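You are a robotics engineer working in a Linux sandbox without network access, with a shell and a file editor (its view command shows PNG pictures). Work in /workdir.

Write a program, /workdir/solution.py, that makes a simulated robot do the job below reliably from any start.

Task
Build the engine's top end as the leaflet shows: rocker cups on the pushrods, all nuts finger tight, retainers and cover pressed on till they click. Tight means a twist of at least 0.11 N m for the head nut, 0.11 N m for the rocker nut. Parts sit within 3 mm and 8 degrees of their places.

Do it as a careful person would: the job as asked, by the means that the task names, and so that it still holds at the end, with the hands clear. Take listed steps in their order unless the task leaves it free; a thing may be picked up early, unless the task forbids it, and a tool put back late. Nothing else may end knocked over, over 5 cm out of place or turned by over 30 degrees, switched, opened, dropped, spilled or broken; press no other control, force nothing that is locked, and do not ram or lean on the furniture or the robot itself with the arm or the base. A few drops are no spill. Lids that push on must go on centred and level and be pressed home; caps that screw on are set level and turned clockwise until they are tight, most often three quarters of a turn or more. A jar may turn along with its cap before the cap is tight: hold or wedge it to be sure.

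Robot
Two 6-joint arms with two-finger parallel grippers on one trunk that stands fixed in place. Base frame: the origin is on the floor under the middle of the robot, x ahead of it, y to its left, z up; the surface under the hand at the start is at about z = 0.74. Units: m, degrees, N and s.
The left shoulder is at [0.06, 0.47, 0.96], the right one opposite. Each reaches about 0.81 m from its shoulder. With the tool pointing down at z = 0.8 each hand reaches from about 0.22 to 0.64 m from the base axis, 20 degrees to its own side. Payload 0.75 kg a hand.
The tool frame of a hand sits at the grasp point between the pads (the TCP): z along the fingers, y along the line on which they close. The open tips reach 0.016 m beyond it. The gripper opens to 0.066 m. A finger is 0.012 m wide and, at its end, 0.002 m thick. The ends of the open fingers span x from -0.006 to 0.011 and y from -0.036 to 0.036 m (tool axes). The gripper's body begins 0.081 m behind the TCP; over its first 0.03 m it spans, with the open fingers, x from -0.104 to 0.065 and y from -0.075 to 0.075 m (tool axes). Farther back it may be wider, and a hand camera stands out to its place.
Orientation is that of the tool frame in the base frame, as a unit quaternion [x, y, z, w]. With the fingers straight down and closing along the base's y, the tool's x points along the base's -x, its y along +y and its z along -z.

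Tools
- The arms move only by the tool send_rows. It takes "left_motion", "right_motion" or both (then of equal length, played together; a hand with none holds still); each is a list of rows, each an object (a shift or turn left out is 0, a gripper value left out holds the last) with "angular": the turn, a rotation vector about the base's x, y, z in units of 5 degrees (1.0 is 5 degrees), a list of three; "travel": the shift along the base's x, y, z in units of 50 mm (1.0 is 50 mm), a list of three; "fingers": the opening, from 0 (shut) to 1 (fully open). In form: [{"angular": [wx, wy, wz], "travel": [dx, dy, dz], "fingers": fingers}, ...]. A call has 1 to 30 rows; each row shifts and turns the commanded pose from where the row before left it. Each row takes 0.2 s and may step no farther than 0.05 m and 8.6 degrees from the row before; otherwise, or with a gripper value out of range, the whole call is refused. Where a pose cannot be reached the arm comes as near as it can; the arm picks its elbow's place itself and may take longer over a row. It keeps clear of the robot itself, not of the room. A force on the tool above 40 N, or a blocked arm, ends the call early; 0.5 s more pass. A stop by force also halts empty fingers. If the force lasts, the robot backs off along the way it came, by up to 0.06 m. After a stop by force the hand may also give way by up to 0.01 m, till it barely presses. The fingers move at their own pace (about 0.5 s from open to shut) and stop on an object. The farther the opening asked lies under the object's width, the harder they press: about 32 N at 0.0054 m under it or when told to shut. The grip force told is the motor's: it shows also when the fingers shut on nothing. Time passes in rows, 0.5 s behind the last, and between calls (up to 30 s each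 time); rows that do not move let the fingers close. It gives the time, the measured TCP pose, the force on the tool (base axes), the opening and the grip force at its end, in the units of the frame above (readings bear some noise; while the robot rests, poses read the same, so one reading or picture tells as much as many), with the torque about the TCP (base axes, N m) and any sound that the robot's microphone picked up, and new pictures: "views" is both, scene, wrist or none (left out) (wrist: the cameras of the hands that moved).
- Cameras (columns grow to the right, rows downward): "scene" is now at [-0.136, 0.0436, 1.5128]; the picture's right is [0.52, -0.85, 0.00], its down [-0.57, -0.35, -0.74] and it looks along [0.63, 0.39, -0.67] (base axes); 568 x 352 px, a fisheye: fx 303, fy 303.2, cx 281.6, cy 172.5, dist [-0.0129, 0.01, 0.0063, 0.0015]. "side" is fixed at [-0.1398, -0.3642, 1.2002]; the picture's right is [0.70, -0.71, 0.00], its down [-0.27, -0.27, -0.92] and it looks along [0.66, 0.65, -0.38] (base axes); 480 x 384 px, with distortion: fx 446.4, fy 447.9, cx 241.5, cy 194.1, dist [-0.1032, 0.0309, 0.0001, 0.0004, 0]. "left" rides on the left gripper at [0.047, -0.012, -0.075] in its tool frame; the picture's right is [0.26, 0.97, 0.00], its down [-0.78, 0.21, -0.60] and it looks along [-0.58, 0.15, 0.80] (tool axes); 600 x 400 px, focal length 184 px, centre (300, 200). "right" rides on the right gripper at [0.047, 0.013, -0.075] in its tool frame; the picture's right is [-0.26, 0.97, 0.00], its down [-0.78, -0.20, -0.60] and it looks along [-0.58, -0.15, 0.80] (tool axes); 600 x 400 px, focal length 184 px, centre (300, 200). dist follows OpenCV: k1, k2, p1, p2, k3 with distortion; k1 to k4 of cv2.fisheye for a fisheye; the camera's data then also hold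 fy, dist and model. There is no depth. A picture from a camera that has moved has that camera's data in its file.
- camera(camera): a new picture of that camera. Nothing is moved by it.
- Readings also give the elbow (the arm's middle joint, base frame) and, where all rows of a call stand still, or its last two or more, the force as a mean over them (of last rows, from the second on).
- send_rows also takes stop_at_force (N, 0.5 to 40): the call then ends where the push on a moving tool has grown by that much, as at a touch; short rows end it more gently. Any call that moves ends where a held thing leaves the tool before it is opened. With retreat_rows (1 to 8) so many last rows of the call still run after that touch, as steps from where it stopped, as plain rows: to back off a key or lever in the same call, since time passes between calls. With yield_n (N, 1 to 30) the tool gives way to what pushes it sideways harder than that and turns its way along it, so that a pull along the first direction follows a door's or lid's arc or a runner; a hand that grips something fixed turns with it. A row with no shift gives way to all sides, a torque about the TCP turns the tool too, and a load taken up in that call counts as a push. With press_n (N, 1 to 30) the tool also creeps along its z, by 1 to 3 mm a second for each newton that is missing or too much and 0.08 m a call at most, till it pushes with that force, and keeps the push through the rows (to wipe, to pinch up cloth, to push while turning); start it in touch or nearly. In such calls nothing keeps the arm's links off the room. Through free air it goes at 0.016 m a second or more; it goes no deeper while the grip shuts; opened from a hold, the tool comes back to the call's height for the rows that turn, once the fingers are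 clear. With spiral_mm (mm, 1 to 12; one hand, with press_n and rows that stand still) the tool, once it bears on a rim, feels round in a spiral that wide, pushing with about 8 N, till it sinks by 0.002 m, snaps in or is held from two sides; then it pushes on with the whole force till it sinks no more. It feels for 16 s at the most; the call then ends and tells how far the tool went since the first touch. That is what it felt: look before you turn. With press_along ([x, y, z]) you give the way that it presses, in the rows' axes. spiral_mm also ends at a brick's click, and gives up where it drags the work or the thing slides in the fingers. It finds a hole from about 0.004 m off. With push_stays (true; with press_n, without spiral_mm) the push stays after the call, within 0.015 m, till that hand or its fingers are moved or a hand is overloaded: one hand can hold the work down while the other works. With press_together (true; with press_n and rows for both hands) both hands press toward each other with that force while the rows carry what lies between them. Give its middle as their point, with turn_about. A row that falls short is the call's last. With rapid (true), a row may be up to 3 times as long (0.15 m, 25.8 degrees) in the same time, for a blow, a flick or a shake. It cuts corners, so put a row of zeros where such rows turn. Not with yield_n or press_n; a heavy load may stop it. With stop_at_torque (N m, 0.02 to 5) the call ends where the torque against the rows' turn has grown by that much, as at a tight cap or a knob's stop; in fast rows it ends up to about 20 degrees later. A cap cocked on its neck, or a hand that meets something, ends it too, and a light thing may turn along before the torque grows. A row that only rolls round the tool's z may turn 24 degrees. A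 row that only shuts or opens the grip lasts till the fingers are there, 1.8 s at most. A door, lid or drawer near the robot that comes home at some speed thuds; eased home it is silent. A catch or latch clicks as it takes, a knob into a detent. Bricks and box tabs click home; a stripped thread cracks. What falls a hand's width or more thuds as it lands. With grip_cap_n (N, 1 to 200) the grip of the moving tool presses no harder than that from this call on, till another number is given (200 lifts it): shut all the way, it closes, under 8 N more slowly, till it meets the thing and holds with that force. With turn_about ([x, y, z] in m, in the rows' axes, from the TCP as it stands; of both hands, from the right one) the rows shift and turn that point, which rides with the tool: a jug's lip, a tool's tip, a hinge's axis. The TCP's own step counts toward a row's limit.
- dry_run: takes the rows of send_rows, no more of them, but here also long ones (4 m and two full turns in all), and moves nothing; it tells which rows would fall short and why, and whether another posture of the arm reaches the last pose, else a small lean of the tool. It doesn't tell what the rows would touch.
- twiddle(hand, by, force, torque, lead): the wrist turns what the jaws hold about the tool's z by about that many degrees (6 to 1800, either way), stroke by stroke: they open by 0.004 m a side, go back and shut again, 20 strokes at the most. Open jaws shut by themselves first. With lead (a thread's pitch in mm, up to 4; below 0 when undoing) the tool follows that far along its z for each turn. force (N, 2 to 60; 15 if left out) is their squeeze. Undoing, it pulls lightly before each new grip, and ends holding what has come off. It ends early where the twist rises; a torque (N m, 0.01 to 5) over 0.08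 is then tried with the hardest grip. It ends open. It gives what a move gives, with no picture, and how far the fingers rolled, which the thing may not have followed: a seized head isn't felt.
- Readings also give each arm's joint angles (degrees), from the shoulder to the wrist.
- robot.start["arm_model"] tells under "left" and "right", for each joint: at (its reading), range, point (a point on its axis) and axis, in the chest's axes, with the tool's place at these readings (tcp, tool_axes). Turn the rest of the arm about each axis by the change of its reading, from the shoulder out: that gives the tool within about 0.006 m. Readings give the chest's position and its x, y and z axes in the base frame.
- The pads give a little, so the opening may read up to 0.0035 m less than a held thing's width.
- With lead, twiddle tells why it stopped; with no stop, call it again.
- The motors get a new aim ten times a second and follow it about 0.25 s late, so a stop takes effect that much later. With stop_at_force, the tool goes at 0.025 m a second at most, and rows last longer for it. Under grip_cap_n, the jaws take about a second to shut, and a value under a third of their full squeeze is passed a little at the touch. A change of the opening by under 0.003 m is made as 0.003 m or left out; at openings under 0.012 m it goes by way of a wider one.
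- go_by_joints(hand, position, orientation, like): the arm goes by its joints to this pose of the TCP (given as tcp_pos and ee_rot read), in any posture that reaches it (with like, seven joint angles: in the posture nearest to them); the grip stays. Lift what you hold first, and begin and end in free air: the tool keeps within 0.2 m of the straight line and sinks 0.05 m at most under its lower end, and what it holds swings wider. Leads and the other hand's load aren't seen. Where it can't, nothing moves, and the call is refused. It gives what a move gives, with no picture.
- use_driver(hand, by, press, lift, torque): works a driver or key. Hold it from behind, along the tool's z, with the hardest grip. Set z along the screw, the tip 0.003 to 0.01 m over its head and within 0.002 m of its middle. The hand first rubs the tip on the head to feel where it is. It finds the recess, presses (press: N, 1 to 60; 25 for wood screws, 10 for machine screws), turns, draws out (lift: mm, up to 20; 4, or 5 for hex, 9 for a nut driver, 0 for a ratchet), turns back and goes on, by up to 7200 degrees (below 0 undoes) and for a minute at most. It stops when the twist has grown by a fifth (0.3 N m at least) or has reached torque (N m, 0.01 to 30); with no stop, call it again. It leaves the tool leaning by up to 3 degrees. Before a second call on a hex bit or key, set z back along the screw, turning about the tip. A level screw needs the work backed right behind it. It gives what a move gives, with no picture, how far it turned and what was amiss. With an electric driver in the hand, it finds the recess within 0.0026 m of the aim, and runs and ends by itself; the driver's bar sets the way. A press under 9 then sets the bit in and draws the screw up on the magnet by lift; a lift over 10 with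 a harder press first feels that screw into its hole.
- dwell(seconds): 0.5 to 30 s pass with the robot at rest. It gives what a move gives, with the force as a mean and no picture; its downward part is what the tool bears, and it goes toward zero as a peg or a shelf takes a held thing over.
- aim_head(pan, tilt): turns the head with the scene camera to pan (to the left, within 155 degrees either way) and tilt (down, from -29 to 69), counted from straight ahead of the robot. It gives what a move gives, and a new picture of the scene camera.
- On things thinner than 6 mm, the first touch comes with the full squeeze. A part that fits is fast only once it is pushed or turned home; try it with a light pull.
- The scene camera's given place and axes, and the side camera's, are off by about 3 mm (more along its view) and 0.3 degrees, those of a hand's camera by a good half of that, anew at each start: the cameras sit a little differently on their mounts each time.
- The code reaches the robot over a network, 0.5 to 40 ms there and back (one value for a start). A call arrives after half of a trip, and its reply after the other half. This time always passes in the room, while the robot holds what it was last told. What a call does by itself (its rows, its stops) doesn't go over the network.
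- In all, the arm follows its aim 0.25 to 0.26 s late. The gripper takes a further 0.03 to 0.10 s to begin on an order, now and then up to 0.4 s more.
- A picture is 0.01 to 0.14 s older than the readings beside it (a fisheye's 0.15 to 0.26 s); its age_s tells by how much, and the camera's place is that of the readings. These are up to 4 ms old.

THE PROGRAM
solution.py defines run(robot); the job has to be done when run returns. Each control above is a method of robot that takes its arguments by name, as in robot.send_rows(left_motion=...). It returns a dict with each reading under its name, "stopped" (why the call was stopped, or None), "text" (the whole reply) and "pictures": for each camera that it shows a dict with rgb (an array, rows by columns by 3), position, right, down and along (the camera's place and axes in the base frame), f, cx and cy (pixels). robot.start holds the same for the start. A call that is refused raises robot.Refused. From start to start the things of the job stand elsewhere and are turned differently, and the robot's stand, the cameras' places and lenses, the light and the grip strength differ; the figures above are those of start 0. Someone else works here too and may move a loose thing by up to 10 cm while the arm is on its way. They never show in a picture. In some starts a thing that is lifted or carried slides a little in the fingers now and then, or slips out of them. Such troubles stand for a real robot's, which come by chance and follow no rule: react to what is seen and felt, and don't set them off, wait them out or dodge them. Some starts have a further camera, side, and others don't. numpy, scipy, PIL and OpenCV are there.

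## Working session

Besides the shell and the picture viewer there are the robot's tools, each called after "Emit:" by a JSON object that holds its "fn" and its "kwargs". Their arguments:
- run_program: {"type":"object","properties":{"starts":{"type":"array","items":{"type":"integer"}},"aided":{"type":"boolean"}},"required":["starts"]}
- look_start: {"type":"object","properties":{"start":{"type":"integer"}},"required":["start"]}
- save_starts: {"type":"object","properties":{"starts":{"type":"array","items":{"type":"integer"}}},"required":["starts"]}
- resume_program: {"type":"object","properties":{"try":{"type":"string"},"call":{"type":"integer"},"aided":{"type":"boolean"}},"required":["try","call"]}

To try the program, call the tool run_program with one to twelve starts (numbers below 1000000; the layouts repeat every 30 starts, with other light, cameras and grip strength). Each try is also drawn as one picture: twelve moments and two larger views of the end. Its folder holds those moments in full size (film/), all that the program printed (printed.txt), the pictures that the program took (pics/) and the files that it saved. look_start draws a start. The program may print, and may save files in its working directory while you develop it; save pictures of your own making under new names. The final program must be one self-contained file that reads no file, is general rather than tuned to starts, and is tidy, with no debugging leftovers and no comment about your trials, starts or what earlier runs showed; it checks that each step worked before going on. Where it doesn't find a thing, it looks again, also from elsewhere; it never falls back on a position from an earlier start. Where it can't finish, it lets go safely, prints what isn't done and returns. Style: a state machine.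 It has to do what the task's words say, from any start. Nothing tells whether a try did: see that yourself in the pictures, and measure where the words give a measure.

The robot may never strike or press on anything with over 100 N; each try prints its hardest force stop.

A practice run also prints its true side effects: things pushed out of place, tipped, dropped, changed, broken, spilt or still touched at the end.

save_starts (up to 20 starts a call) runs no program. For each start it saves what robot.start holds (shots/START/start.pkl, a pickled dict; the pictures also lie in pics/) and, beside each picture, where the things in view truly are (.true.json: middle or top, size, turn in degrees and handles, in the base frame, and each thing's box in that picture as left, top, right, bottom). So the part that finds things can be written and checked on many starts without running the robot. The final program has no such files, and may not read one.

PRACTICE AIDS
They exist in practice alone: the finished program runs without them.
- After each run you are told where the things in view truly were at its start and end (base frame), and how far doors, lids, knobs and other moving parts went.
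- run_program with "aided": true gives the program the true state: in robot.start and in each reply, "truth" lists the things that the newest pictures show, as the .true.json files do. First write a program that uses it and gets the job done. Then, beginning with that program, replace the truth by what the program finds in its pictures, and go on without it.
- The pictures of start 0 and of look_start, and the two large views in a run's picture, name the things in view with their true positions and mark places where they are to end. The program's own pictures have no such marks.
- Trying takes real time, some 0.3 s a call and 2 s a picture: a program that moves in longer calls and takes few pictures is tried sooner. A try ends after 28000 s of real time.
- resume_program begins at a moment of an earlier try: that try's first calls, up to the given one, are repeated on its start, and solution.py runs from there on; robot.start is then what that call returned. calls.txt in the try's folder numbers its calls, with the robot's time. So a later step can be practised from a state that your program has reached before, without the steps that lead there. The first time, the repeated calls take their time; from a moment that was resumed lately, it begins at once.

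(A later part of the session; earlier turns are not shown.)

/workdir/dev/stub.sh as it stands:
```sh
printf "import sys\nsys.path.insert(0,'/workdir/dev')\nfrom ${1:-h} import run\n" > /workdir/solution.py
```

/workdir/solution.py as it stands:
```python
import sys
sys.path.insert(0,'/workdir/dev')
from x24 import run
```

```bash
cd /workdir; cat > dev/seg.sh <<'EOF'
# seg.sh run from to : compact log
awk -v a=$2 -v b=$3 '{n=($1=="=="||$1==">>")?$2:$1; if(n+0>=a&&n+0<=b||($1=="SLIP"||$1=="!!"||$1=="Grip"||$1=="found"||$1=="SideGrip"||$1=="spot")&&l>=a&&l<=b)print; if(n+0>0)l=n+0}' /workdir/runs/$1/log.txt | sed -E 's/(block|tray|cover|gasket):[0-9.]+ //g;s/err \[[^]]*\] \[[^]]*\] //;s/ t[0-9]+ / /;s/\/[0-9]+N//;s/ +/ /g;s/\[ /[/g;s/ cpu.*//;s/; the commanded.*//' | cut -c1-${4:-170}
EOF
sh dev/seg.sh 046_start76 385 486 | sed -E 's/ gap [0-9.]+//;s/held \[[^]]*\] [0-9]+ //;s/\] \[[^]]*\]$/]/;s/head:[0-9.]+ //' | paste -sd'|' | cut -c1-6500
```

```text
 385 line F[-1 1 1] pushrod:0.90 | 386 fingers F[-3 3 1] |== 386 lift pushrod left 6 tries 0| 387 line F[2 -2 -2] pushrod:0.77 |== 387 carry pushrod left 6 tries 0| 389 travel F[2 0 1] pushrod:0.79 OFF [-0.6 -0.6 92.9]|== 389 insert pushrod left 6 tries 0| 390 line F[4 -1 0] pushrod:0.78 OFF [1.5 0.1 79.9]| 391 line F[6 -1 0] pushrod:0.77 OFF [0.3 -0.3 79.3]| 392 line F[2 -1 -2] pushrod:0.76 OFF [-0.1 -0.1 80.1]| 393 line F[1 0 -1] pushrod:0.74 OFF [-0.2 -0.7 80.2]| 394 line F[-1 0 -1] pushrod:0.76 OFF [-0. -0.8 81.2]| 395 line F[0 0 1] pushrod:0.73 OFF [-1. 0.5 76.3]| 396 line F[4 -1 -2] pushrod:0.73 OFF [-0.3 0.6 75.9]| 397 line F[4 -1 0] pushrod:0.72 OFF [0.6 1. 75.3]| 398 line F[0 0 1] pushrod:0.81 OFF [-1.1 0.8 71.9]| 399 line F[5 -1 2] pushrod:0.80 OFF [-0. 1.2 68.7]| 400 line F[1 0 6] pushrod:0.84 OFF [0.2 0.3 66.7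]| 401 line F[4 -1 8] pushrod:0.82 OFF [0.7 0.6 66.6]| 402 line F[-1 1 -3] pushrod:0.83 OFF [0.1 -0.3 96.7]| 403 line F[1 -1 1] pushrod:0.78 OFF [-0.4 1. 82.2]| 404 line F[-2 1 0] pushrod:0.77 OFF [0.5 0.4 75.2]| 405 line F[3 1 -1] pushrod:0.77 OFF [-0.4 0.1 76.2]| 406 line F[-4 1 0] pushrod:0.75 OFF [0.3 -0.3 73.2]| 407 line F[5 -1 1] pushrod:0.81 OFF [-1.2 -0. 70.6]| 408 line F[-1 0 0] pushrod:0.83 OFF [-0.6 0.9 69.2]| 409 line F[-3 1 -1] pushrod:0.83 OFF [0.5 -0.2 65.5]| 410 line F[4 -1 8] pushrod:0.83 OFF [0.8 0.3 64.2]| SLIP [1.6 0. -0.5] [0.5 -3.6 -0.3]| 411 line F[-7 3 14] pushrod:0.86 OFF [4.4 -3.2 64.2]| 412 line F[1 0 14] pushrod:0.84 OFF [4.6 1.8 63.5]| 413 line F[-3 0 20] pushrod:0.84 OFF [5.9 1.6 62.6]| 414 line F[-1 0 21] pushrod:0.88 OFF [4.8 3.2 61.3]| 415 line F[-4 2 18] pushrod:0.91 OFF [5.1 3.4 61. ]| 416 line F[-3 2 19] pushrod:0.88 OFF [5. 3.9 60.9]| SLIP [-2.5 0.2 1.9] [-0.4 5.8 0.7]| 417 line F[-4 -1 4] pushrod:0.81 OFF [-0.7 8.5 60.8]| 418 line F[-5 0 17] pushrod:0.87 OFF [4.9 3.4 59.8]| 419 line F[-3 0 17] pushrod:0.86 OFF [4.5 4.1 59.9]| 420 line F[-5 0 17] pushrod:0.74 OFF [5.5 2.1 59.5]| 421 line F[0 -1 23] pushrod:0.85 OFF [7.7 1.4 58.7]| 422 line F[-6 -1 15] pushrod:0.81 OFF [7.1 1.5 58.6]| SLIP [-0.2 -0.2 0.1] [-0.5 3.5 0.2]| 423 line F[-3 0 3] pushrod:0.83 OFF [-0.6 6.1 59.1]| 424 line F[-6 0 16] pushrod:0.78 OFF [3. 2.5 58.1]| 425 line F[-3 0 16] pushrod:0.78 OFF [3.5 2.9 58. ]| 426 line F[-5 1 16] pushrod:0.79 OFF [3.7 2.9 57.7]| 427 line F[0 -1 18] pushrod:0.81 OFF [4.6 2.1 57.4]| 428 line F[-6 0 15] pushrod:0.79 OFF [5.3 1.7 56.9]| 429 line F[-4 -1 2] pushrod:0.53 OFF [3.6 1.6 57.2]| 430 line F[-2 0 16] pushrod:0.68 OFF [7.7 -1.1 51.7]| SLIP [-0.7 -0.2 0.9] [-0.1 7.9 -0.2]| 431 line F[1 -2 17] pushrod:0.89 OFF [-2.6 10.4 52.4]| SLIP [3.4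 -0.2 2.2] [-0.6 5.9 0.3]| 432 line F[-5 0 8] pushrod:0.86 OFF [-3.9 12.7 48.3]| 433 line F[-5 0 4] pushrod:0.76 OFF [-0.2 3.4 47.9]| 434 line F[-2 0 6] pushrod:0.76 OFF [0.4 2.8 47.3]| 435 line F[2 -1 6] pushrod:0.74 OFF [0.4 2.9 47.2]| >> 436 the left tool went since the first touch: [-0.0005, -0.0056, -0.0107] | stopped in row 10 (left hand): it sank and bears again, or is held from two sides| SLIP [4.7 -0.2 2.4] [0. 11.6 -0.4]| 438 look F[-1 0 0] pushrod:0.84 | SLIP [-5.2 -0.5 0.4] [-1.8 -5.4 2.2]| 439 line F[0 -1 6] pushrod:0.72 | SLIP [2.9 0. -4.7] [-1.2 -10.8 1.7]| 440 line F[-4 0 1] pushrod:0.74 | 441 line F[6 0 0] pushrod:0.63 OFF [-0.2 1.1 12. ]| 442 line F[1 0 3] pushrod:0.59 OFF [0.2 1.2 1.6]| 443 line F[0 0 2] pushrod:0.69 OFF [0.3 0.9 0.2]|== 443 release pushrod left 6 tries 0| 444 fingers F[-2 0 1] | 445 line F[-1 0 -2] pushrod:0.27 OFF [0.3 0.9 0.2]|== 445 check pushrod left 6 tries 0| 447 travel F[0 -1 2] pushrod:0.32 OFF [0.3 0.9 0.2]|== 447 search pushrod left 6 tries 0| 448 travel F[-3 0 -1] pushrod:0.25 OFF [0. 0. 0.]| 449 travel F[-4 1 -2] | found 0.15 [609.6 411.2 742.9] [89.5 11.9 11.9] lean 90 0s| 450 travel F[-3 1 -1] | found 0.42 [623.5 361. 742.9] [6. 124.6 124.4] lean 90 1s| 451 travel F[-8 0 -1] pushrod:0.52 | found 0.56 [622.9 343.7 742.9] [6.5 124.2 124.2] lean 90 1s|== 451 approach pushrod left 6 tries 1| 453 travel F[-5 1 0] pushrod:0.67 | SideGrip yaw 0 tilt -12 rake 0 [15. 60. 43. -10. 80. -76.] [635.1 452.6 743.3]|== 453 grasp pushrod left 6 tries 1| 454 line F[2 0 1] pushrod:0.57 | 455 line F[-5 1 2] pushrod:0.50 | 456 line F[2 0 7] pushrod:0.53 | 457 line F[-2 1 8] pushrod:0.51 | 458 fingers F[-1 0 6] |== 458 lift pushrod left 6 tries 1| 459 line F[0 0 -3] pushrod:0.48 |== 459 regrip pushrod left 6 tries 1| spot tool lean 10 part lean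 90 settles [436.5 522.4 742.9] [-87.8 23.3 -23.7] 3s| SLIP [3.6 0. 5. ] [-0.5 -21. 2.1]| 461 travel F[1 0 0] pushrod:0.82 | SLIP [-0.9 -1.8 5.5] [-0.4 0. 0.6]| 462 line F[-2 -1 1] pushrod:0.66 | 463 line F[-1 0 3] pushrod:0.66 | 464 fingers F[0 0 1] | 465 line F[-1 0 -3] | 466 line F[0 0 -2] pushrod:0.63 | 467 travel F[4 2 -1] pushrod:0.68 | found 0.74 [436. 522.6 743.6] [30.2 110.9 109.4] lean 91 1s|== 467 approach pushrod left 6 tries 2| 468 travel F[-4 -2 0] pushrod:0.66 | SideGrip yaw 0 tilt -36 rake 0 [-26. 50. 72. 21. 90. 31.] [437.3 521.7 744.1]|== 468 grasp pushrod left 6 tries 2| 469 line F[1 1 0] pushrod:0.69 | 470 line F[-8 -2 7] pushrod:0.64 | 471 line F[-6 -1 6] pushrod:0.67 | 472 line F[-6 -2 6] pushrod:0.66 | 473 fingers F[-3 -2 4] |== 473 lift pushrod left 6 tries 2| 474 line F[1 0 -2] pushrod:0.75 |== 474 carry pushrod left 6 tries 2| 476 travel F[1 0 1] pushrod:0.81 OFF [-0.9 -0.2 94.7]|== 476 insert pushrod left 6 tries 2| 477 line F[5 1 1] pushrod:0.86 OFF [0.1 -0.9 83.2]| 478 line F[1 0 1] pushrod:0.68 OFF [-0.4 -0. 77. ]| 479 line F[5 0 -1] pushrod:0.73 OFF [0.1 -0.8 72.7]| 480 line F[-4 0 0] pushrod:0.72 OFF [1.2 0. 69.6]| 481 line F[-3 -1 1] pushrod:0.77 OFF [1.1 0.2 67.9]| 482 line F[6 0 0] pushrod:0.76 OFF [0.9 0.1 65.2]| 483 line F[1 -1 0] pushrod:0.75 OFF [0.6 -0.9 53.8]| 484 line F[1 -1 1] pushrod:0.80 OFF [0.6 -0.4 45.6]|== 484 release pushrod left 6 tries 2| 485 fingers F[0 0 1] | 486 line F[0 0 -2] pushrod:0.39 OFF [0.6 -0.4 45.6]|== 486 check pushrod left 6 tries 2|== 486 next pushrod left 5 tries 2|== 486 approach rocker left 5 tries 0
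```

```bash
cd /workdir; sh dev/seg.sh 050_start85 320 379 | sed -E 's/ gap [0-9.]+//;s/head:[0-9.]+ //' | cut -c1-130
```

```text
 320 line F[1 0 -1] spring:0.65 
 321 fingers F[3 -2 0] 
== 321 lift spring left 10 tries 0
 SLIP [6.1 -0.2 -3.1] [-0.9 -20. -0. ] [-2.4 0.1 -3.2]
 322 line F[1 -1 -1] spring:0.64 held [1.8 0.2 20.9] 13 
== 322 carry spring left 10 tries 0
 324 travel F[1 0 2] spring:0.31 held [1.8 0.2 20.9] 13 OFF [1. 2. 53.6] [0. 0.2 -109.7]
== 324 insert spring left 10 tries 0
 325 line F[0 0 2] spring:0.37 held [1.8 0.2 20.9] 13 OFF [1.4 0.2 33.6] [0.2 -0.1 -110.3]
 326 line F[3 -2 0] spring:0.37 held [1.8 0.2 20.9] 13 OFF [-0.1 -0.5 35. ] [0.3 0.1 -110.3]
 327 line F[-2 2 1] spring:0.38 held [1.8 0.2 20.9] 13 OFF [-0.2 -0.3 31.7] [-0. -0.1 -110.2]
 328 line F[-2 2 0] spring:0.36 held [1.8 0.2 20.9] 13 OFF [0.2 -0.6 28.8] [-0.3 -0.3 -110.2]
 329 line F[1 0 1] spring:0.41 held [1.8 0.2 20.9] 13 OFF [0.7 -0.1 27.2] [-0. -0.2 -110.2]
 330 line F[-1 0 9] spring:0.39 held [1.8 0.2 20.9] 13 OFF [0.9 0.8 17.8] [0.5 -0.3 -110. ]
 331 line F[-3 1 12] spring:0.36 held [1.8 0.2 20.9] 13 OFF [0.9 1.6 17.5] [0.7 0. -110.2]
 332 line F[-2 0 11] spring:0.32 held [1.8 0.2 20.9] 13 OFF [1.1 1.7 17.4] [0.7 0.2 -110.2]
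 333 line F[-3 0 12] spring:0.32 held [1.8 0.2 20.9] 13 OFF [1.3 1.5 17.3] [0.6 0.2 -110.4]
 334 line F[-4 2 10] spring:0.33 held [1.8 0.2 20.9] 13 OFF [1.5 1.6 17.2] [0.5 0.2 -110.5]
 SLIP [-0.8 -0.1 3.1] [-0.6 4. -0.1] [0.6 0.1 2.9]
 335 line F[-5 1 10] spring:0.57 held [2.4 0.3 24. ] 9 OFF [1.2 2.6 14.3] [2.6 4.4 -110.2]
 336 line F[-2 2 3] spring:0.54 held [2.4 0.3 23.9] 9 OFF [1.3 2.2 13.6] [0.5 0.3 -110.1]
 337 line F[2 -2 13] spring:0.53 held [2.4 0.3 23.9] 9 OFF [1.3 2.1 13.4] [0.7 0.3 -110.1]
 338 line F[0 -1 7] spring:0.49 held [2.4 0.3 23.9] 9 OFF [1.2 1.3 12.6] [0.6 0.2 -110.1]
 339 line F[2 -1 5] spring:0.46 held [2.4 0.3 23.9] 9 OFF [0.9 1. 12.1] [0.5 0.1 -110.1]
 340 line F[-1 0 0] spring:0.46 held [2.4 0.3 23.9] 9 OFF [0.2 0.4 10.5] [0.3 0. -110.1]
 341 line F[-3 0 1] spring:0.46 held [2.3 0.3 23.9] 9 OFF [-0. 0.4 7.5] [-0.2 -0.3 -110.1]
 342 line F[0 2 12] spring:0.40 held [2.3 0.3 23.9] 9 OFF [0.5 0.9 5.9] [0.1 0. -110.2]
 343 line F[-3 1 10] spring:0.48 held [2.3 0.3 23.8] 9 OFF [0.6 1. 6. ] [0.1 -0. -110.3]
 344 line F[5 -1 -1] spring:0.50 held [2.3 0.3 23.8] 9 OFF [0.4 0.5 10.2] [0.6 0.3 -110.2]
 345 line F[-3 1 -1] spring:0.49 held [2.3 0.3 23.8] 9 OFF [-0.1 0.3 9.2] [-0.2 -0.2 -110.1]
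 346 line F[3 0 -1] spring:0.49 held [2.2 0.3 23.8] 9 OFF [-0.3 0.4 9.3] [-0.1 -0.2 -110.1]
 347 line F[3 -1 -2] spring:0.52 held [2.2 0.3 23.8] 9 OFF [-0. 0.2 9.5] [-0.1 -0.2 -110. ]
 348 line F[0 0 3] spring:0.48 held [2.2 0.3 23.7] 9 OFF [-0.2 0. 6.1] [0.2 -0. -110.1]
 349 line F[-2 1 4] spring:0.48 held [2.2 0.3 23.7] 9 OFF [-0.1 0.7 6. ] [0.3 0. -110.2]
 350 line F[0 0 -2] spring:0.52 held [2.2 0.3 23.7] 9 OFF [-0.3 0.3 8.2] [0.1 -0.2 -110.1]
 351 line F[4 -2 -1] spring:0.53 held [2.2 0.3 23.7] 9 OFF [-0.3 -0. 9.8] [0.2 0. -110.4]
 352 line F[4 -2 -1] spring:0.51 held [2.1 0.4 23.7] 9 OFF [-0.2 -0.1 10. ] [0.4 -0. -110.4]
 353 line F[-2 1 0] spring:0.51 held [2.1 0.4 23.8] 9 OFF [0.1 0.1 6.4] [0.1 -0.2 -109.9]
 354 line F[0 0 11] spring:0.39 held [2.1 0.4 23.8] 9 OFF [0.4 1.4 5.6] [0.4 0.2 -109.9]
 >> 355 the left tool went since the first touch: [0.0013, 0.0008, -0.0019]
 357 look F[-1 1 1] spring:0.20 held [2.1 0.4 23.8] 9 OFF [-0.3 2.9 3.7] [0.5 0.5 -110.9]
 358 line F[1 0 12] spring:0.22 held [2.1 0.4 23.8] 9 OFF [-0.3 3.1 3.8] [0.6 0.7 -110.3]
 >> 359 the left tool went since the first touch: [-0.0008, 0.0002, 0.0]
 361 look F[0 -1 0] spring:0.22 held [2.1 0.4 23.8] 9 OFF [-0.6 2.4 3.7] [0.4 1. -111.1]
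!! insert: the spring does not go home
== 361 recover spring left 10 tries 1
 363 line F[0 1 -2] spring:0.28 held [2.1 0.4 23.8] 9 OFF [-1.1 3.8 43.5] [0.3 1.5 -111.6]
== 363 carry spring left 10 tries 1
 365 travel F[1 -1 1] spring:0.21 held [2.1 0.4 23.8] 9 OFF [-0.2 0.9 53.8] [0.2 -0.1 40. ]
== 365 insert spring left 10 tries 1
 SLIP [-3.2 0.3 2.8] [0.2 -1.6 0.1] [-3.9 0.2 2.9]
 366 line F[-1 0 0] spring:0.66 held [-1.8 0.6 26.8] 11 OFF [0.8 2.8 30.6] [1.3 -0.9 40. ]
 367 line F[-4 2 -1] spring:0.64 held [-1.8 0.6 26.9] 11 OFF [0.2 0.9 34.1] [0. 0.1 39.8]
 368 line F[3 0 -1] spring:0.65 held [-1.8 0.6 26.9] 11 OFF [0.2 1. 34.1] [0.1 0.1 39.8]
 369 line F[4 -2 0] spring:0.64 held [-1.8 0.7 26.9] 11 OFF [0.2 0. 35.3] [0.1 0. 39.8]
 370 line F[-3 1 -1] spring:0.67 held [-1.8 0.7 26.9] 11 OFF [0.4 0.4 31.4] [-0.2 0.3 39.8]
 371 line F[5 -2 0] spring:0.69 held [-1.8 0.7 26.9] 11 OFF [0.4 0.5 27.7] [0.1 0.2 39.8]
 372 line F[1 0 1] spring:0.66 held [-1.9 0.7 26.9] 11 OFF [0. -0.3 16.2] [0.3 0.1 40. ]
 373 line F[-3 0 0] spring:0.72 held [-1.9 0.7 26.9] 11 OFF [0.7 0.6 10.6] [-0.1 0.3 40. ]
 374 line F[5 -2 0] spring:0.73 held [-1.8 0.7 26.8] 11 OFF [0.3 0.5 7.3] [0.1 0.1 40. ]
 375 line F[-1 1 0] spring:0.72 held [-1.8 0.7 26.7] 11 OFF [0.1 1.1 4.2] [0. 0.3 40. ]
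 376 line F[4 -2 0] spring:0.66 held [-1.8 0.7 26.7] 11 OFF [0. 0.3 2.1] [0.3 0.1 40. ]
 377 line F[-3 1 1] spring:0.66 held [-1.8 0.7 26.6] 11 OFF [0.1 0.4 0.3] [0.2 0.2 40. ]
== 377 release spring left 10 tries 1
 378 fingers F[-2 2 0] 
 379 line F[0 1 -2] spring:0.84 OFF [-0. 0.2 0.5] [1.3 0.9 40. ]
== 379 check spring left 10 tries 1
== 379 next spring left 9 tries 1
== 379 approach retainer left 9 tries 0
```

```bash
cd /workdir; sh dev/stub.sh; python3 dev/lint.py 2>&1 | tail -5
```

```text
unused local hover carry
unused globals {'run'}
unknown attrs ['start', 'Refused', 'send_rows', 'go_by_joints', 'query', 'aim_head']
unused attrs []
long lines [] 2393
```

Emit:
{"fn": "run_program", "kwargs": {"starts": [84,97,100,101,102,103,104,105,106,107,108,109], "aided": true}}

```text
start 84: the program ran to its end; ended at 1433 s after 616 calls; force stops 0; side effects: none; picture: runs/056_start84/film.png
truly, at the start (base frame, m): copper head gasket middle [0.315, 0.583, 0.755], turned -75.0 degrees; cylinder head middle [0.511, 0.574, 0.784], turned -66.0 degrees; valve spring middle [0.517, 0.11, 0.761], turned -119.0 degrees; engine pushrod middle [0.511, -0.024, 0.805], turned -119.0 degrees; rocker arm middle [0.439, 0.028, 0.757], turned -119.0 degrees; valve spring middle [0.493, 0.067, 0.761], turned -119.0 degrees; engine pushrod middle [0.484, -0.072, 0.805], turned -119.0 degrees; rocker arm middle [0.417, -0.011, 0.757], turned -119.0 degrees; head nut middle [0.412, 0.169, 0.761], turned -119.0 degrees; head nut middle [0.384, 0.118, 0.761], turned -119.0 degrees; head nut middle [0.356, 0.068, 0.761], turned -119.0 degrees; head nut middle [0.327, 0.017, 0.761], turned -119.0 degrees; spring retainer middle [0.464, 0.14, 0.754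], turned -119.0 degrees; rocker nut middle [0.421, -0.062, 0.757], turned -119.0 degrees; spring retainer middle [0.44, 0.096, 0.754], turned -119.0 degrees; rocker nut middle [0.369, -0.032, 0.757], turned -119.0 degrees
truly, at the end (base frame, m): locating dowel middle [0.445, 0.286, 0.824], turned -73.0 degrees; copper head gasket middle [0.454, 0.34, 0.823], turned -90.0 degrees; cylinder head middle [0.45, 0.34, 0.868], turned -90.0 degrees; valve spring middle [0.43, 0.36, 0.871], turned -80.0 degrees; engine pushrod middle [0.481, 0.36, 0.841], turned -73.0 degrees; rocker arm middle [0.455, 0.361, 0.9], turned -91.0 degrees; valve spring middle [0.43, 0.318, 0.871], turned -79.0 degrees; engine pushrod middle [0.48, 0.32, 0.841], turned -72.0 degrees; rocker arm middle [0.456, 0.319, 0.9], turned -90.0 degrees; head nut middle [0.412, 0.394, 0.865], turned -148.0 degrees; head nut middle [0.498, 0.286, 0.865], turned -93.0 degrees; head nut middle [0.412, 0.286, 0.865], turned -49.0 degrees; head nut middle [0.498, 0.394, 0.865], turned -88.0 degrees; spring retainer middle [0.43, 0.361, 0.886], turned -98.0 degrees; rocker nut middle [0.454, 0.319, 0.912], turned -106.0 degrees; spring retainer middle [0.43, 0.319, 0.886], turned -89.0 degrees
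approach: there is no way to grip the head as it seems to lie
The top end is built.

start 97: the program ran to its end; ended at 1355 s after 572 calls; force stops 0; side effects: none; picture: runs/056_start97/film.png
truly, at the start (base frame, m): locating dowel middle [0.533, 0.158, 0.76], turned -99.0 degrees; locating dowel middle [0.526, 0.109, 0.76], turned -99.0 degrees; copper head gasket middle [0.311, 0.476, 0.755], turned -107.0 degrees; cylinder head middle [0.518, 0.572, 0.784], turned -63.0 degrees; valve spring middle [0.474, 0.167, 0.761], turned -99.0 degrees; engine pushrod middle [0.515, 0.039, 0.805], turned -99.0 degrees; rocker arm middle [0.43, 0.063, 0.757], turned -99.0 degrees; valve spring middle [0.467, 0.118, 0.761], turned -99.0 degrees; engine pushrod middle [0.507, -0.015, 0.805], turned -99.0 degrees; rocker arm middle [0.423, 0.018, 0.757], turned -99.0 degrees; head nut middle [0.355, 0.185, 0.761], turned -99.0 degrees; head nut middle [0.347, 0.128, 0.761], turned -99.0 degrees; head nut middle [0.338, 0.07, 0.761], turned -99.0 degrees; head nut middle [0.329, 0.013, 0.761], turned -99.0 degrees; spring retainer middle [0.415, 0.176, 0.754], turned -99.0 degrees; rocker nut middle [0.444, -0.028, 0.757], turned -99.0 degrees
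truly, at the end (base frame, m): locating dowel middle [0.445, 0.394, 0.824], turned -69.0 degrees; locating dowel middle [0.445, 0.286, 0.824], turned -42.0 degrees; copper head gasket middle [0.455, 0.34, 0.823], turned -90.0 degrees; cylinder head middle [0.452, 0.339, 0.868], turned -90.0 degrees; valve spring middle [0.433, 0.36, 0.871], turned -100.0 degrees; engine pushrod middle [0.482, 0.36, 0.841], turned -58.0 degrees; rocker arm middle [0.457, 0.36, 0.9], turned -91.0 degrees; valve spring middle [0.432, 0.317, 0.871], turned -71.0 degrees; engine pushrod middle [0.481, 0.318, 0.841], turned -51.0 degrees; rocker arm middle [0.457, 0.318, 0.9], turned -91.0 degrees; head nut middle [0.412, 0.394, 0.865], turned -89.0 degrees; head nut middle [0.498, 0.286, 0.865], turned -94.0 degrees; head nut middle [0.412, 0.286, 0.865], turned -111.0 degrees; head nut middle [0.498, 0.394, 0.865], turned -88.0 degrees; spring retainer middle [0.432, 0.36, 0.886], turned -116.0 degrees; rocker nut middle [0.456, 0.318, 0.912], turned -117.0 degrees
approach: there is no way to grip the head as it seems to lie
The top end is built.

start 100: the program ran to its end; ended at 1421 s after 603 calls; force stops 0; side effects: none; picture: runs/056_start100/film.png
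truly, at the start (base frame, m): locating dowel middle [0.576, 0.115, 0.76], turned -99.0 degrees; locating dowel middle [0.568, 0.065, 0.76], turned -99.0 degrees; copper head gasket middle [0.326, 0.508, 0.755], turned -66.0 degrees; cylinder head middle [0.514, 0.572, 0.784], turned -114.0 degrees; valve spring middle [0.517, 0.124, 0.761], turned -99.0 degrees; engine pushrod middle [0.557, -0.004, 0.805], turned -99.0 degrees; rocker arm middle [0.472, 0.02, 0.757], turned -99.0 degrees; valve spring middle [0.509, 0.075, 0.761], turned -99.0 degrees; engine pushrod middle [0.549, -0.058, 0.805], turned -99.0 degrees; rocker arm middle [0.465, -0.025, 0.757], turned -99.0 degrees; head nut middle [0.398, 0.143, 0.761], turned -99.0 degrees; head nut middle [0.389, 0.086, 0.761], turned -99.0 degrees; head nut middle [0.38, 0.028, 0.761], turned -99.0 degrees; head nut middle [0.371, -0.029, 0.761], turned -99.0 degrees; spring retainer middle [0.457, 0.133, 0.754], turned -99.0 degrees; rocker nut middle [0.486, -0.07, 0.757], turned -99.0 degrees
truly, at the end (base frame, m): locating dowel middle [0.445, 0.394, 0.824], turned -68.0 degrees; locating dowel middle [0.445, 0.286, 0.824], turned -66.0 degrees; copper head gasket middle [0.456, 0.34, 0.823], turned -90.0 degrees; cylinder head middle [0.451, 0.339, 0.868], turned -90.0 degrees; valve spring middle [0.431, 0.359, 0.871], turned -89.0 degrees; engine pushrod middle [0.482, 0.36, 0.841], turned 171.0 degrees; rocker arm middle [0.457, 0.36, 0.9], turned -92.0 degrees; valve spring middle [0.431, 0.318, 0.871], turned -61.0 degrees; engine pushrod middle [0.482, 0.319, 0.841], turned -170.0 degrees; rocker arm middle [0.457, 0.317, 0.9], turned -90.0 degrees; head nut middle [0.412, 0.394, 0.865],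 turned -97.0 degrees; head nut middle [0.498, 0.286, 0.865], turned -91.0 degrees; head nut middle [0.412, 0.286, 0.865], turned -111.0 degrees; head nut middle [0.498, 0.394, 0.865], turned -27.0 degrees; spring retainer middle [0.432, 0.36, 0.886], turned -70.0 degrees; rocker nut middle [0.455, 0.318, 0.912], turned -119.0 degrees
The top end is built.

start 101: the program ran to its end; ended at 1434 s after 610 calls; force stops 0; side effects: none; picture: runs/056_start101/film.png
truly, at the start (base frame, m): locating dowel middle [0.573, 0.091, 0.76], turned -106.0 degrees; locating dowel middle [0.56, 0.042, 0.76], turned -106.0 degrees; copper head gasket middle [0.355, 0.565, 0.755], turned -94.0 degrees; cylinder head middle [0.525, 0.578, 0.784], turned -75.0 degrees; valve spring middle [0.515, 0.107, 0.761], turned -106.0 degrees; engine pushrod middle [0.541, -0.025, 0.805], turned -106.0 degrees; rocker arm middle [0.459, 0.008, 0.757], turned -106.0 degrees; valve spring middle [0.502, 0.059, 0.761], turned -106.0 degrees; engine pushrod middle [0.526, -0.078, 0.805], turned -106.0 degrees; rocker arm middle [0.446, -0.035, 0.757], turned -106.0 degrees; head nut middle [0.4, 0.139, 0.761], turned -106.0 degrees; head nut middle [0.384, 0.083, 0.761], turned -106.0 degrees; head nut middle [0.369, 0.027, 0.761], turned -106.0 degrees; head nut middle [0.353, -0.029, 0.761], turned -106.0 degrees; spring retainer middle [0.458, 0.123, 0.754], turned -106.0 degrees; rocker nut middle [0.462, -0.083, 0.757], turned -106.0 degrees
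truly, at the end (base frame, m): locating dowel middle [0.495, 0.394, 0.824], turned -81.0 degrees; locating dowel middle [0.495, 0.286, 0.824], turned -71.0 degrees; copper head gasket middle [0.505, 0.339, 0.823], turned -90.0 degrees; cylinder head middle [0.501, 0.339, 0.868], turned -90.0 degrees; valve spring middle [0.481, 0.36, 0.871], turned -70.0 degrees; engine pushrod middle [0.532, 0.36, 0.841], turned 170.0 degrees; rocker arm middle [0.507, 0.36, 0.9], turned -92.0 degrees; valve spring middle [0.481, 0.318, 0.871], turned -82.0 degrees; engine pushrod middle [0.532, 0.319, 0.841], turned 180.0 degrees; rocker arm middle [0.507, 0.318, 0.9], turned -91.0 degrees; head nut middle [0.462, 0.394, 0.865], turned -151.0 degrees; head nut middle [0.548, 0.286, 0.865], turned -91.0 degrees; head nut middle [0.462, 0.286, 0.865], turned -101.0 degrees; head nut middle [0.548, 0.394, 0.865], turned -86.0 degrees; spring retainer middle [0.481, 0.36, 0.886], turned -82.0 degrees; rocker nut middle [0.505, 0.318, 0.912], turned -99.0 degrees
carry: the head nut has left the fingers
DROP head nut at 84 t 213.2 [400.3 150.5 924.5] [  -0.3    0.2 -103.9] home [395.3 141.7 751.2] [  -0.    -0.1 -105.6] [([0.326, 0.202, 0.748], [0.017, 0.017, 0.022], -145.0), ([0.384, 0.083, 0.761], [0.017, 0.017, 0.022], -106.0), ([0.368, 0.027, 0.761], [0.017, 0.017, 0.022], -106.0), ([0.353, -0.029, 0.761], [0.017, 0.017, 0.022], -106.0), ([0.462, -0.083, 0.757], [0.016, 0.014, 0.014], -106.0)]
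The top end is built.

start 102: the program ran to its end; ended at 1349 s after 590 calls; force stops 0; side effects: none; picture: runs/056_start102/film.png
truly, at the start (base frame, m): locating dowel middle [0.493, 0.163, 0.76], turned -97.0 degrees; locating dowel middle [0.487, 0.114, 0.76], turned -97.0 degrees; copper head gasket middle [0.242, 0.54, 0.755], turned -92.0 degrees; cylinder head middle [0.431, 0.635, 0.784], turned -98.0 degrees; valve spring middle [0.433, 0.17, 0.761], turned -97.0 degrees; engine pushrod middle [0.479, 0.044, 0.805], turned -97.0 degrees; rocker arm middle [0.392, 0.064, 0.757], turned -97.0 degrees; valve spring middle [0.428, 0.121, 0.761], turned -97.0 degrees; engine pushrod middle [0.473, -0.01, 0.805], turned -97.0 degrees; rocker arm middle [0.387, 0.02, 0.757], turned -97.0 degrees; head nut middle [0.314, 0.184, 0.761], turned -97.0 degrees; head nut middle [0.307, 0.127, 0.761], turned -97.0 degrees; head nut middle [0.301, 0.069, 0.761], turned -97.0 degrees; head nut middle [0.294, 0.012, 0.761], turned -97.0 degrees; spring retainer middle [0.374, 0.177, 0.754], turned -97.0 degrees; rocker nut middle [0.41, -0.025, 0.757], turned -97.0 degrees
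truly, at the end (base frame, m): locating dowel middle [0.395, 0.444, 0.824], turned -71.0 degrees; locating dowel middle [0.395, 0.336, 0.824], turned -55.0 degrees; cylinder head middle [0.401, 0.39, 0.868], turned -90.0 degrees; valve spring middle [0.38, 0.411, 0.871], turned -79.0 degrees; engine pushrod middle [0.431, 0.412, 0.841], turned -63.0 degrees; rocker arm middle [0.406, 0.411, 0.9], turned -91.0 degrees; valve spring middle [0.381, 0.369, 0.871], turned -50.0 degrees; engine pushrod middle [0.43, 0.368, 0.841], turned -55.0 degrees; rocker arm middle [0.407, 0.369, 0.9], turned -90.0 degrees; head nut middle [0.362, 0.444, 0.865], turned -92.0 degrees; head nut middle [0.448, 0.336, 0.865], turned -94.0 degrees; head nut middle [0.362, 0.336, 0.865], turned -101.0 degrees; head nut middle [0.448, 0.444, 0.865], turned -77.0 degrees; spring retainer middle [0.381, 0.411, 0.886], turned -59.0 degrees; rocker nut middle [0.405, 0.369, 0.912], turned -109.0 degrees; spring retainer middle [0.381, 0.369, 0.886], turned -70.0 degrees
The top end is built.

start 103: the program ran to its end; ended at 1440 s after 584 calls; force stops 0; side effects: none; picture: runs/056_start103/film.png
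truly, at the start (base frame, m): locating dowel middle [0.483, 0.206, 0.76], turned -88.0 degrees; locating dowel middle [0.484, 0.156, 0.76], turned -88.0 degrees; copper head gasket middle [0.326, 0.496, 0.755], turned -74.0 degrees; cylinder head middle [0.527, 0.561, 0.784], turned -75.0 degrees; valve spring middle [0.423, 0.204, 0.761], turned -88.0 degrees; engine pushrod middle [0.487, 0.086, 0.805], turned -88.0 degrees; rocker arm middle [0.399, 0.093, 0.757], turned -88.0 degrees; valve spring middle [0.425, 0.154, 0.761], turned -88.0 degrees; engine pushrod middle [0.489, 0.031, 0.805], turned -88.0 degrees; rocker arm middle [0.4, 0.048, 0.757], turned -88.0 degrees; head nut middle [0.303, 0.199, 0.761], turned -88.0 degrees; head nut middle [0.305, 0.141, 0.761], turned -88.0 degrees; head nut middle [0.307, 0.083, 0.761], turned -88.0 degrees; head nut middle [0.309, 0.026, 0.761], turned -88.0 degrees; spring retainer middle [0.363, 0.202, 0.754], turned -88.0 degrees; rocker nut middle [0.43, 0.007, 0.757], turned -88.0 degrees
truly, at the end (base frame, m): locating dowel middle [0.445, 0.394, 0.824], turned -13.0 degrees; locating dowel middle [0.445, 0.286, 0.824], turned -40.0 degrees; copper head gasket middle [0.455, 0.34, 0.823], turned -90.0 degrees; cylinder head middle [0.451, 0.339, 0.868], turned -90.0 degrees; valve spring middle [0.432, 0.36, 0.871], turned -168.0 degrees; engine pushrod middle [0.481, 0.36, 0.841], turned -60.0 degrees; rocker arm middle [0.457, 0.36, 0.9], turned -94.0 degrees; valve spring middle [0.432, 0.318, 0.871], turned -81.0 degrees; engine pushrod middle [0.481, 0.318, 0.841], turned -39.0 degrees; rocker arm middle [0.456, 0.318, 0.9], turned -90.0 degrees; head nut middle [0.412, 0.394, 0.865], turned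 -92.0 degrees; head nut middle [0.498, 0.286, 0.865], turned -94.0 degrees; head nut middle [0.412, 0.286, 0.865], turned -109.0 degrees; head nut middle [0.498, 0.394, 0.865], turned -26.0 degrees; spring retainer middle [0.431, 0.36, 0.886], turned 22.0 degrees; rocker nut middle [0.455, 0.318, 0.912], turned -99.0 degrees
approach: there is no way to grip the head as it seems to lie
carry: the head has left the fingers
DROP head at 69 t 206.5 [479.  519.1 846.3] [  1.7  -0.9 -81.6] home [529.7 561.5 738.7] [ -0.3   0.1 -75.4] [([0.516, 0.555, 0.784], [0.138, 0.124, 0.089], -77.0)]
The top end is built.

start 104: the program ran to its end; ended at 1413 s after 622 calls; force stops 0; side effects: none; picture: runs/056_start104/film.png
truly, at the start (base frame, m): locating dowel middle [0.518, 0.158, 0.76], turned -89.0 degrees; locating dowel middle [0.518, 0.108, 0.76], turned -89.0 degrees; copper head gasket middle [0.383, 0.55, 0.755], turned -68.0 degrees; cylinder head middle [0.555, 0.559, 0.784], turned -97.0 degrees; valve spring middle [0.458, 0.157, 0.761], turned -89.0 degrees; engine pushrod middle [0.519, 0.038, 0.805], turned -89.0 degrees; rocker arm middle [0.431, 0.047, 0.757], turned -89.0 degrees; valve spring middle [0.458, 0.107, 0.761], turned -89.0 degrees; engine pushrod middle [0.52, -0.017, 0.805], turned -89.0 degrees; rocker arm middle [0.431, 0.002, 0.757], turned -89.0 degrees; head nut middle [0.338, 0.156, 0.761], turned -89.0 degrees; head nut middle [0.339, 0.098, 0.761], turned -89.0 degrees; head nut middle [0.339, 0.04, 0.761], turned -89.0 degrees; head nut middle [0.34, -0.018, 0.761], turned -89.0 degrees; spring retainer middle [0.398, 0.156, 0.754], turned -89.0 degrees; rocker nut middle [0.46, -0.04, 0.757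], turned -89.0 degrees
truly, at the end (base frame, m): locating dowel middle [0.445, 0.394, 0.824], turned -58.0 degrees; locating dowel middle [0.445, 0.286, 0.824], turned -35.0 degrees; copper head gasket middle [0.454, 0.341, 0.823], turned -90.0 degrees; cylinder head middle [0.451, 0.339, 0.868], turned -90.0 degrees; valve spring middle [0.431, 0.361, 0.871], turned -47.0 degrees; engine pushrod middle [0.481, 0.36, 0.841], turned -50.0 degrees; rocker arm middle [0.456, 0.36, 0.9], turned -91.0 degrees; valve spring middle [0.432, 0.318, 0.871], turned -45.0 degrees; engine pushrod middle [0.482, 0.319, 0.841], turned -38.0 degrees; rocker arm middle [0.456, 0.318, 0.9], turned -91.0 degrees; head nut middle [0.412, 0.394, 0.865], turned -94.0 degrees; head nut middle [0.498, 0.286, 0.865], turned -92.0 degrees; head nut middle [0.412, 0.286, 0.865], turned -109.0 degrees; head nut middle [0.498, 0.394, 0.865], turned -28.0 degrees; spring retainer middle [0.431, 0.36, 0.886], turned -58.0 degrees; rocker nut middle [0.455, 0.318, 0.912], turned -101.0 degrees
The top end is built.

start 105: the program ran to its end; ended at 1423 s after 628 calls; force stops 0; side effects: none; picture: runs/056_start105/film.png
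truly, at the start (base frame, m): locating dowel middle [0.531, 0.151, 0.76], turned -86.0 degrees; locating dowel middle [0.534, 0.101, 0.76], turned -86.0 degrees; copper head gasket middle [0.313, 0.545, 0.755], turned -74.0 degrees; cylinder head middle [0.538, 0.57, 0.784], turned -88.0 degrees; valve spring middle [0.471, 0.147, 0.761], turned -86.0 degrees; engine pushrod middle [0.538, 0.031, 0.805], turned -86.0 degrees; rocker arm middle [0.45, 0.035, 0.757], turned -86.0 degrees; valve spring middle [0.474, 0.097, 0.761], turned -86.0 degrees; engine pushrod middle [0.542, -0.024, 0.805], turned -86.0 degrees; rocker arm middle [0.453, -0.01, 0.757], turned -86.0 degrees; head nut middle [0.351, 0.139, 0.761], turned -86.0 degrees; head nut middle [0.355, 0.081, 0.761], turned -86.0 degrees; head nut middle [0.359, 0.023, 0.761], turned -86.0 degrees; head nut middle [0.362, -0.035, 0.761], turned -86.0 degrees; spring retainer middle [0.411, 0.143, 0.754], turned -86.0 degrees; rocker nut middle [0.484, -0.05, 0.757], turned -86.0 degrees
truly, at the end (base frame, m): locating dowel middle [0.445, 0.394, 0.824], turned -69.0 degrees; locating dowel middle [0.445, 0.286, 0.824], turned -48.0 degrees; copper head gasket middle [0.455, 0.34, 0.823], turned -90.0 degrees; cylinder head middle [0.452, 0.339, 0.868], turned -90.0 degrees; valve spring middle [0.431, 0.36, 0.871], turned -48.0 degrees; engine pushrod middle [0.482, 0.361, 0.841], turned -37.0 degrees; rocker arm middle [0.457, 0.36, 0.9], turned -90.0 degrees; valve spring middle [0.432, 0.317, 0.871], turned -60.0 degrees; engine pushrod middle [0.482, 0.319, 0.841], turned -170.0 degrees; rocker arm middle [0.458, 0.318, 0.9], turned -88.0 degrees; head nut middle [0.412, 0.394, 0.865], turned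 -90.0 degrees; head nut middle [0.498, 0.286, 0.865], turned -94.0 degrees; head nut middle [0.412, 0.286, 0.865], turned -102.0 degrees; head nut middle [0.498, 0.394, 0.865], turned -28.0 degrees; spring retainer middle [0.432, 0.36, 0.886], turned -60.0 degrees; rocker nut middle [0.456, 0.318, 0.912], turned -114.0 degrees
carry: the retainer has left the fingers
DROP retainer at 359 t 845.0 [423.4  86.8 900.6] [  0.5   1.2 -86.4] home [420.5  89.3 750.6] [  0.2  -0.1 -86.1] [([0.432, 0.36, 0.886], [0.02, 0.019, 0.008], -60.0)]
The top end is built.

start 106: the program ran to its end; ended at 1400 s after 625 calls; force stops 0; side effects: none; picture: runs/056_start106/film.png
truly, at the start (base frame, m): locating dowel middle [0.559, 0.13, 0.76], turned -105.0 degrees; locating dowel middle [0.546, 0.082, 0.76], turned -105.0 degrees; copper head gasket middle [0.305, 0.578, 0.755], turned -102.0 degrees; cylinder head middle [0.511, 0.569, 0.784], turned -99.0 degrees; valve spring middle [0.501, 0.145, 0.761], turned -105.0 degrees; engine pushrod middle [0.529, 0.014, 0.805], turned -105.0 degrees; rocker arm middle [0.446, 0.046, 0.757], turned -105.0 degrees; valve spring middle [0.488, 0.097, 0.761], turned -105.0 degrees; engine pushrod middle [0.515, -0.039, 0.805], turned -105.0 degrees; rocker arm middle [0.435, 0.002, 0.757], turned -105.0 degrees; head nut middle [0.385, 0.175, 0.761], turned -105.0 degrees; head nut middle [0.37, 0.119, 0.761], turned -105.0 degrees; head nut middle [0.355, 0.063, 0.761], turned -105.0 degrees; head nut middle [0.341, 0.007, 0.761], turned -105.0 degrees; spring retainer middle [0.443, 0.16, 0.754], turned -105.0 degrees; rocker nut middle [0.451, -0.046, 0.757], turned -105.0 degrees
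truly, at the end (base frame, m): locating dowel middle [0.445, 0.394, 0.824], turned -80.0 degrees; locating dowel middle [0.445, 0.286, 0.824], turned -70.0 degrees; copper head gasket middle [0.455, 0.34, 0.823], turned -91.0 degrees; cylinder head middle [0.452, 0.34, 0.868], turned -90.0 degrees; valve spring middle [0.432, 0.361, 0.871], turned -86.0 degrees; engine pushrod middle [0.481, 0.36, 0.841], turned -60.0 degrees; rocker arm middle [0.457, 0.361, 0.9], turned -91.0 degrees; valve spring middle [0.432, 0.319, 0.871], turned -60.0 degrees; engine pushrod middle [0.482, 0.318, 0.841], turned -50.0 degrees; rocker arm middle [0.457, 0.319, 0.9], turned -90.0 degrees; head nut middle [0.412, 0.394, 0.865], turned -32.0 degrees; head nut middle [0.498, 0.286, 0.865], turned -93.0 degrees; head nut middle [0.412, 0.286, 0.865], turned -113.0 degrees; head nut middle [0.498, 0.394, 0.865], turned -88.0 degrees; spring retainer middle [0.432, 0.361, 0.886], turned -94.0 degrees; rocker nut middle [0.456, 0.319, 0.912], turned -99.0 degrees
The top end is built.

start 107: the program ran to its end; ended at 1398 s after 598 calls; force stops 0; side effects: none; picture: runs/056_start107/film.png
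truly, at the start (base frame, m): locating dowel middle [0.535, 0.171, 0.76], turned -102.0 degrees; locating dowel middle [0.525, 0.122, 0.76], turned -102.0 degrees; copper head gasket middle [0.309, 0.468, 0.755], turned -93.0 degrees; cylinder head middle [0.496, 0.524, 0.784], turned -117.0 degrees; valve spring middle [0.477, 0.183, 0.761], turned -102.0 degrees; engine pushrod middle [0.511, 0.053, 0.805], turned -102.0 degrees; rocker arm middle [0.426, 0.081, 0.757], turned -102.0 degrees; valve spring middle [0.466, 0.134, 0.761], turned -102.0 degrees; engine pushrod middle [0.499, -0.001, 0.805], turned -102.0 degrees; rocker arm middle [0.417, 0.037, 0.757], turned -102.0 degrees; head nut middle [0.359, 0.208, 0.761], turned -102.0 degrees; head nut middle [0.347, 0.151, 0.761], turned -102.0 degrees; head nut middle [0.335, 0.094, 0.761], turned -102.0 degrees; head nut middle [0.323, 0.037, 0.761], turned -102.0 degrees; spring retainer middle [0.418, 0.195, 0.754], turned -102.0 degrees; rocker nut middle [0.436, -0.01, 0.757], turned -102.0 degrees
truly, at the end (base frame, m): locating dowel middle [0.445, 0.394, 0.824], turned -77.0 degrees; locating dowel middle [0.445, 0.286, 0.824], turned -50.0 degrees; copper head gasket middle [0.455, 0.34, 0.823], turned -90.0 degrees; cylinder head middle [0.451, 0.34, 0.868], turned -90.0 degrees; valve spring middle [0.431, 0.361, 0.871], turned -30.0 degrees; engine pushrod middle [0.481, 0.362, 0.841], turned -50.0 degrees; rocker arm middle [0.458, 0.361, 0.9], turned -91.0 degrees; valve spring middle [0.432, 0.319, 0.871], turned -60.0 degrees; engine pushrod middle [0.481, 0.318, 0.841], turned -51.0 degrees; rocker arm middle [0.457, 0.319, 0.9], turned -90.0 degrees; head nut middle [0.412, 0.394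, 0.865], turned -159.0 degrees; head nut middle [0.498, 0.286, 0.865], turned -100.0 degrees; head nut middle [0.412, 0.286, 0.865], turned -110.0 degrees; head nut middle [0.498, 0.394, 0.865], turned -89.0 degrees; spring retainer middle [0.431, 0.361, 0.886], turned 154.0 degrees; rocker nut middle [0.456, 0.319, 0.912], turned -102.0 degrees
The top end is built.

start 108: the program ran to its end; ended at 1759 s after 759 calls; force stops 0; side effects: none; picture: runs/056_start108/film.png
truly, at the start (base frame, m): locating dowel middle [0.514, 0.177, 0.76], turned -94.0 degrees; locating dowel middle [0.511, 0.127, 0.76], turned -94.0 degrees; copper head gasket middle [0.354, 0.516, 0.755], turned -96.0 degrees; cylinder head middle [0.522, 0.561, 0.784], turned -83.0 degrees; valve spring middle [0.454, 0.18, 0.761], turned -94.0 degrees; engine pushrod middle [0.507, 0.057, 0.805], turned -94.0 degrees; rocker arm middle [0.419, 0.072, 0.757], turned -94.0 degrees; valve spring middle [0.451, 0.131, 0.761], turned -94.0 degrees; engine pushrod middle [0.503, 0.002, 0.805], turned -94.0 degrees; rocker arm middle [0.416, 0.028, 0.757], turned -94.0 degrees; head nut middle [0.335, 0.188, 0.761], turned -94.0 degrees; head nut middle [0.331, 0.13, 0.761], turned -94.0 degrees; head nut middle [0.327, 0.072, 0.761], turned -94.0 degrees; head nut middle [0.324, 0.014, 0.761], turned -94.0 degrees; spring retainer middle [0.394, 0.184, 0.754], turned -94.0 degrees; rocker nut middle [0.442, -0.016, 0.757], turned -94.0 degrees
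truly, at the end (base frame, m): locating dowel middle [0.445, 0.394, 0.824], turned -90.0 degrees; locating dowel middle [0.445, 0.286, 0.824], turned -51.0 degrees; copper head gasket middle [0.455, 0.339, 0.823], turned -90.0 degrees; cylinder head middle [0.451, 0.34, 0.868], turned -89.0 degrees; valve spring middle [0.431, 0.36, 0.871], turned -111.0 degrees; engine pushrod middle [0.482, 0.36, 0.841], turned -171.0 degrees; rocker arm middle [0.456, 0.361, 0.9], turned -90.0 degrees; valve spring middle [0.432, 0.318, 0.871], turned -70.0 degrees; engine pushrod middle [0.482, 0.319, 0.841], turned -61.0 degrees; rocker arm middle [0.457, 0.319, 0.9], turned -90.0 degrees; head nut middle [0.412, 0.394, 0.865], turned -89.0 degrees; head nut middle [0.498, 0.286, 0.865], turned -32.0 degrees; head nut middle [0.412, 0.286, 0.865], turned -107.0 degrees; head nut middle [0.498, 0.394, 0.865], turned -87.0 degrees; spring retainer middle [0.431, 0.361, 0.886], turned -10.0 degrees; rocker nut middle [0.456, 0.319, 0.912], turned -99.0 degrees
insert: the pushrod does not find its hole
insert: the pushrod does not find its hole
insert: the pushrod does not go on
The top end is built.

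start 109: the program ran to its end; ended at 1414 s after 606 calls; force stops 0; side effects: none; picture: runs/056_start109/film.png
truly, at the start (base frame, m): copper head gasket middle [0.307, 0.562, 0.755], turned -104.0 degrees; cylinder head middle [0.496, 0.571, 0.784], turned -72.0 degrees; valve spring middle [0.464, 0.154, 0.761], turned -113.0 degrees; engine pushrod middle [0.471, 0.02, 0.805], turned -113.0 degrees; rocker arm middle [0.394, 0.065, 0.757], turned -113.0 degrees; valve spring middle [0.444, 0.109, 0.761], turned -113.0 degrees; engine pushrod middle [0.449, -0.03, 0.805], turned -113.0 degrees; rocker arm middle [0.376, 0.023, 0.757], turned -113.0 degrees; head nut middle [0.354, 0.202, 0.761], turned -113.0 degrees; head nut middle [0.331, 0.149, 0.761], turned -113.0 degrees; head nut middle [0.308, 0.096, 0.761], turned -113.0 degrees; head nut middle [0.285, 0.042, 0.761], turned -113.0 degrees; spring retainer middle [0.409, 0.178, 0.754], turned -113.0 degrees; rocker nut middle [0.386, -0.026, 0.757], turned -113.0 degrees; spring retainer middle [0.389, 0.132, 0.754], turned -113.0 degrees; rocker nut middle [0.331, -0.003, 0.757], turned -113.0 degrees
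truly, at the end (base frame, m): locating dowel middle [0.445, 0.286, 0.824], turned -61.0 degrees; copper head gasket middle [0.456, 0.339, 0.823], turned -90.0 degrees; cylinder head middle [0.452, 0.339, 0.868], turned -90.0 degrees; valve spring middle [0.432, 0.36, 0.871], turned -87.0 degrees; engine pushrod middle [0.482, 0.36, 0.841], turned -68.0 degrees; rocker arm middle [0.458, 0.36, 0.9], turned -91.0 degrees; valve spring middle [0.433, 0.318, 0.871], turned -72.0 degrees; engine pushrod middle [0.481, 0.319, 0.841], turned -67.0 degrees; rocker arm middle [0.457, 0.318, 0.9], turned -91.0 degrees; head nut middle [0.412, 0.394, 0.865], turned -150.0 degrees; head nut middle [0.498, 0.286, 0.865], turned -95.0 degrees; head nut middle [0.412, 0.286, 0.865], turned -110.0 degrees; head nut middle [0.498, 0.394, 0.865], turned -87.0 degrees; spring retainer middle [0.432, 0.36, 0.886], turned -53.0 degrees; rocker nut middle [0.456, 0.318, 0.912], turned -160.0 degrees; spring retainer middle [0.432, 0.318, 0.886], turned -94.0 degrees
The top end is built.
```

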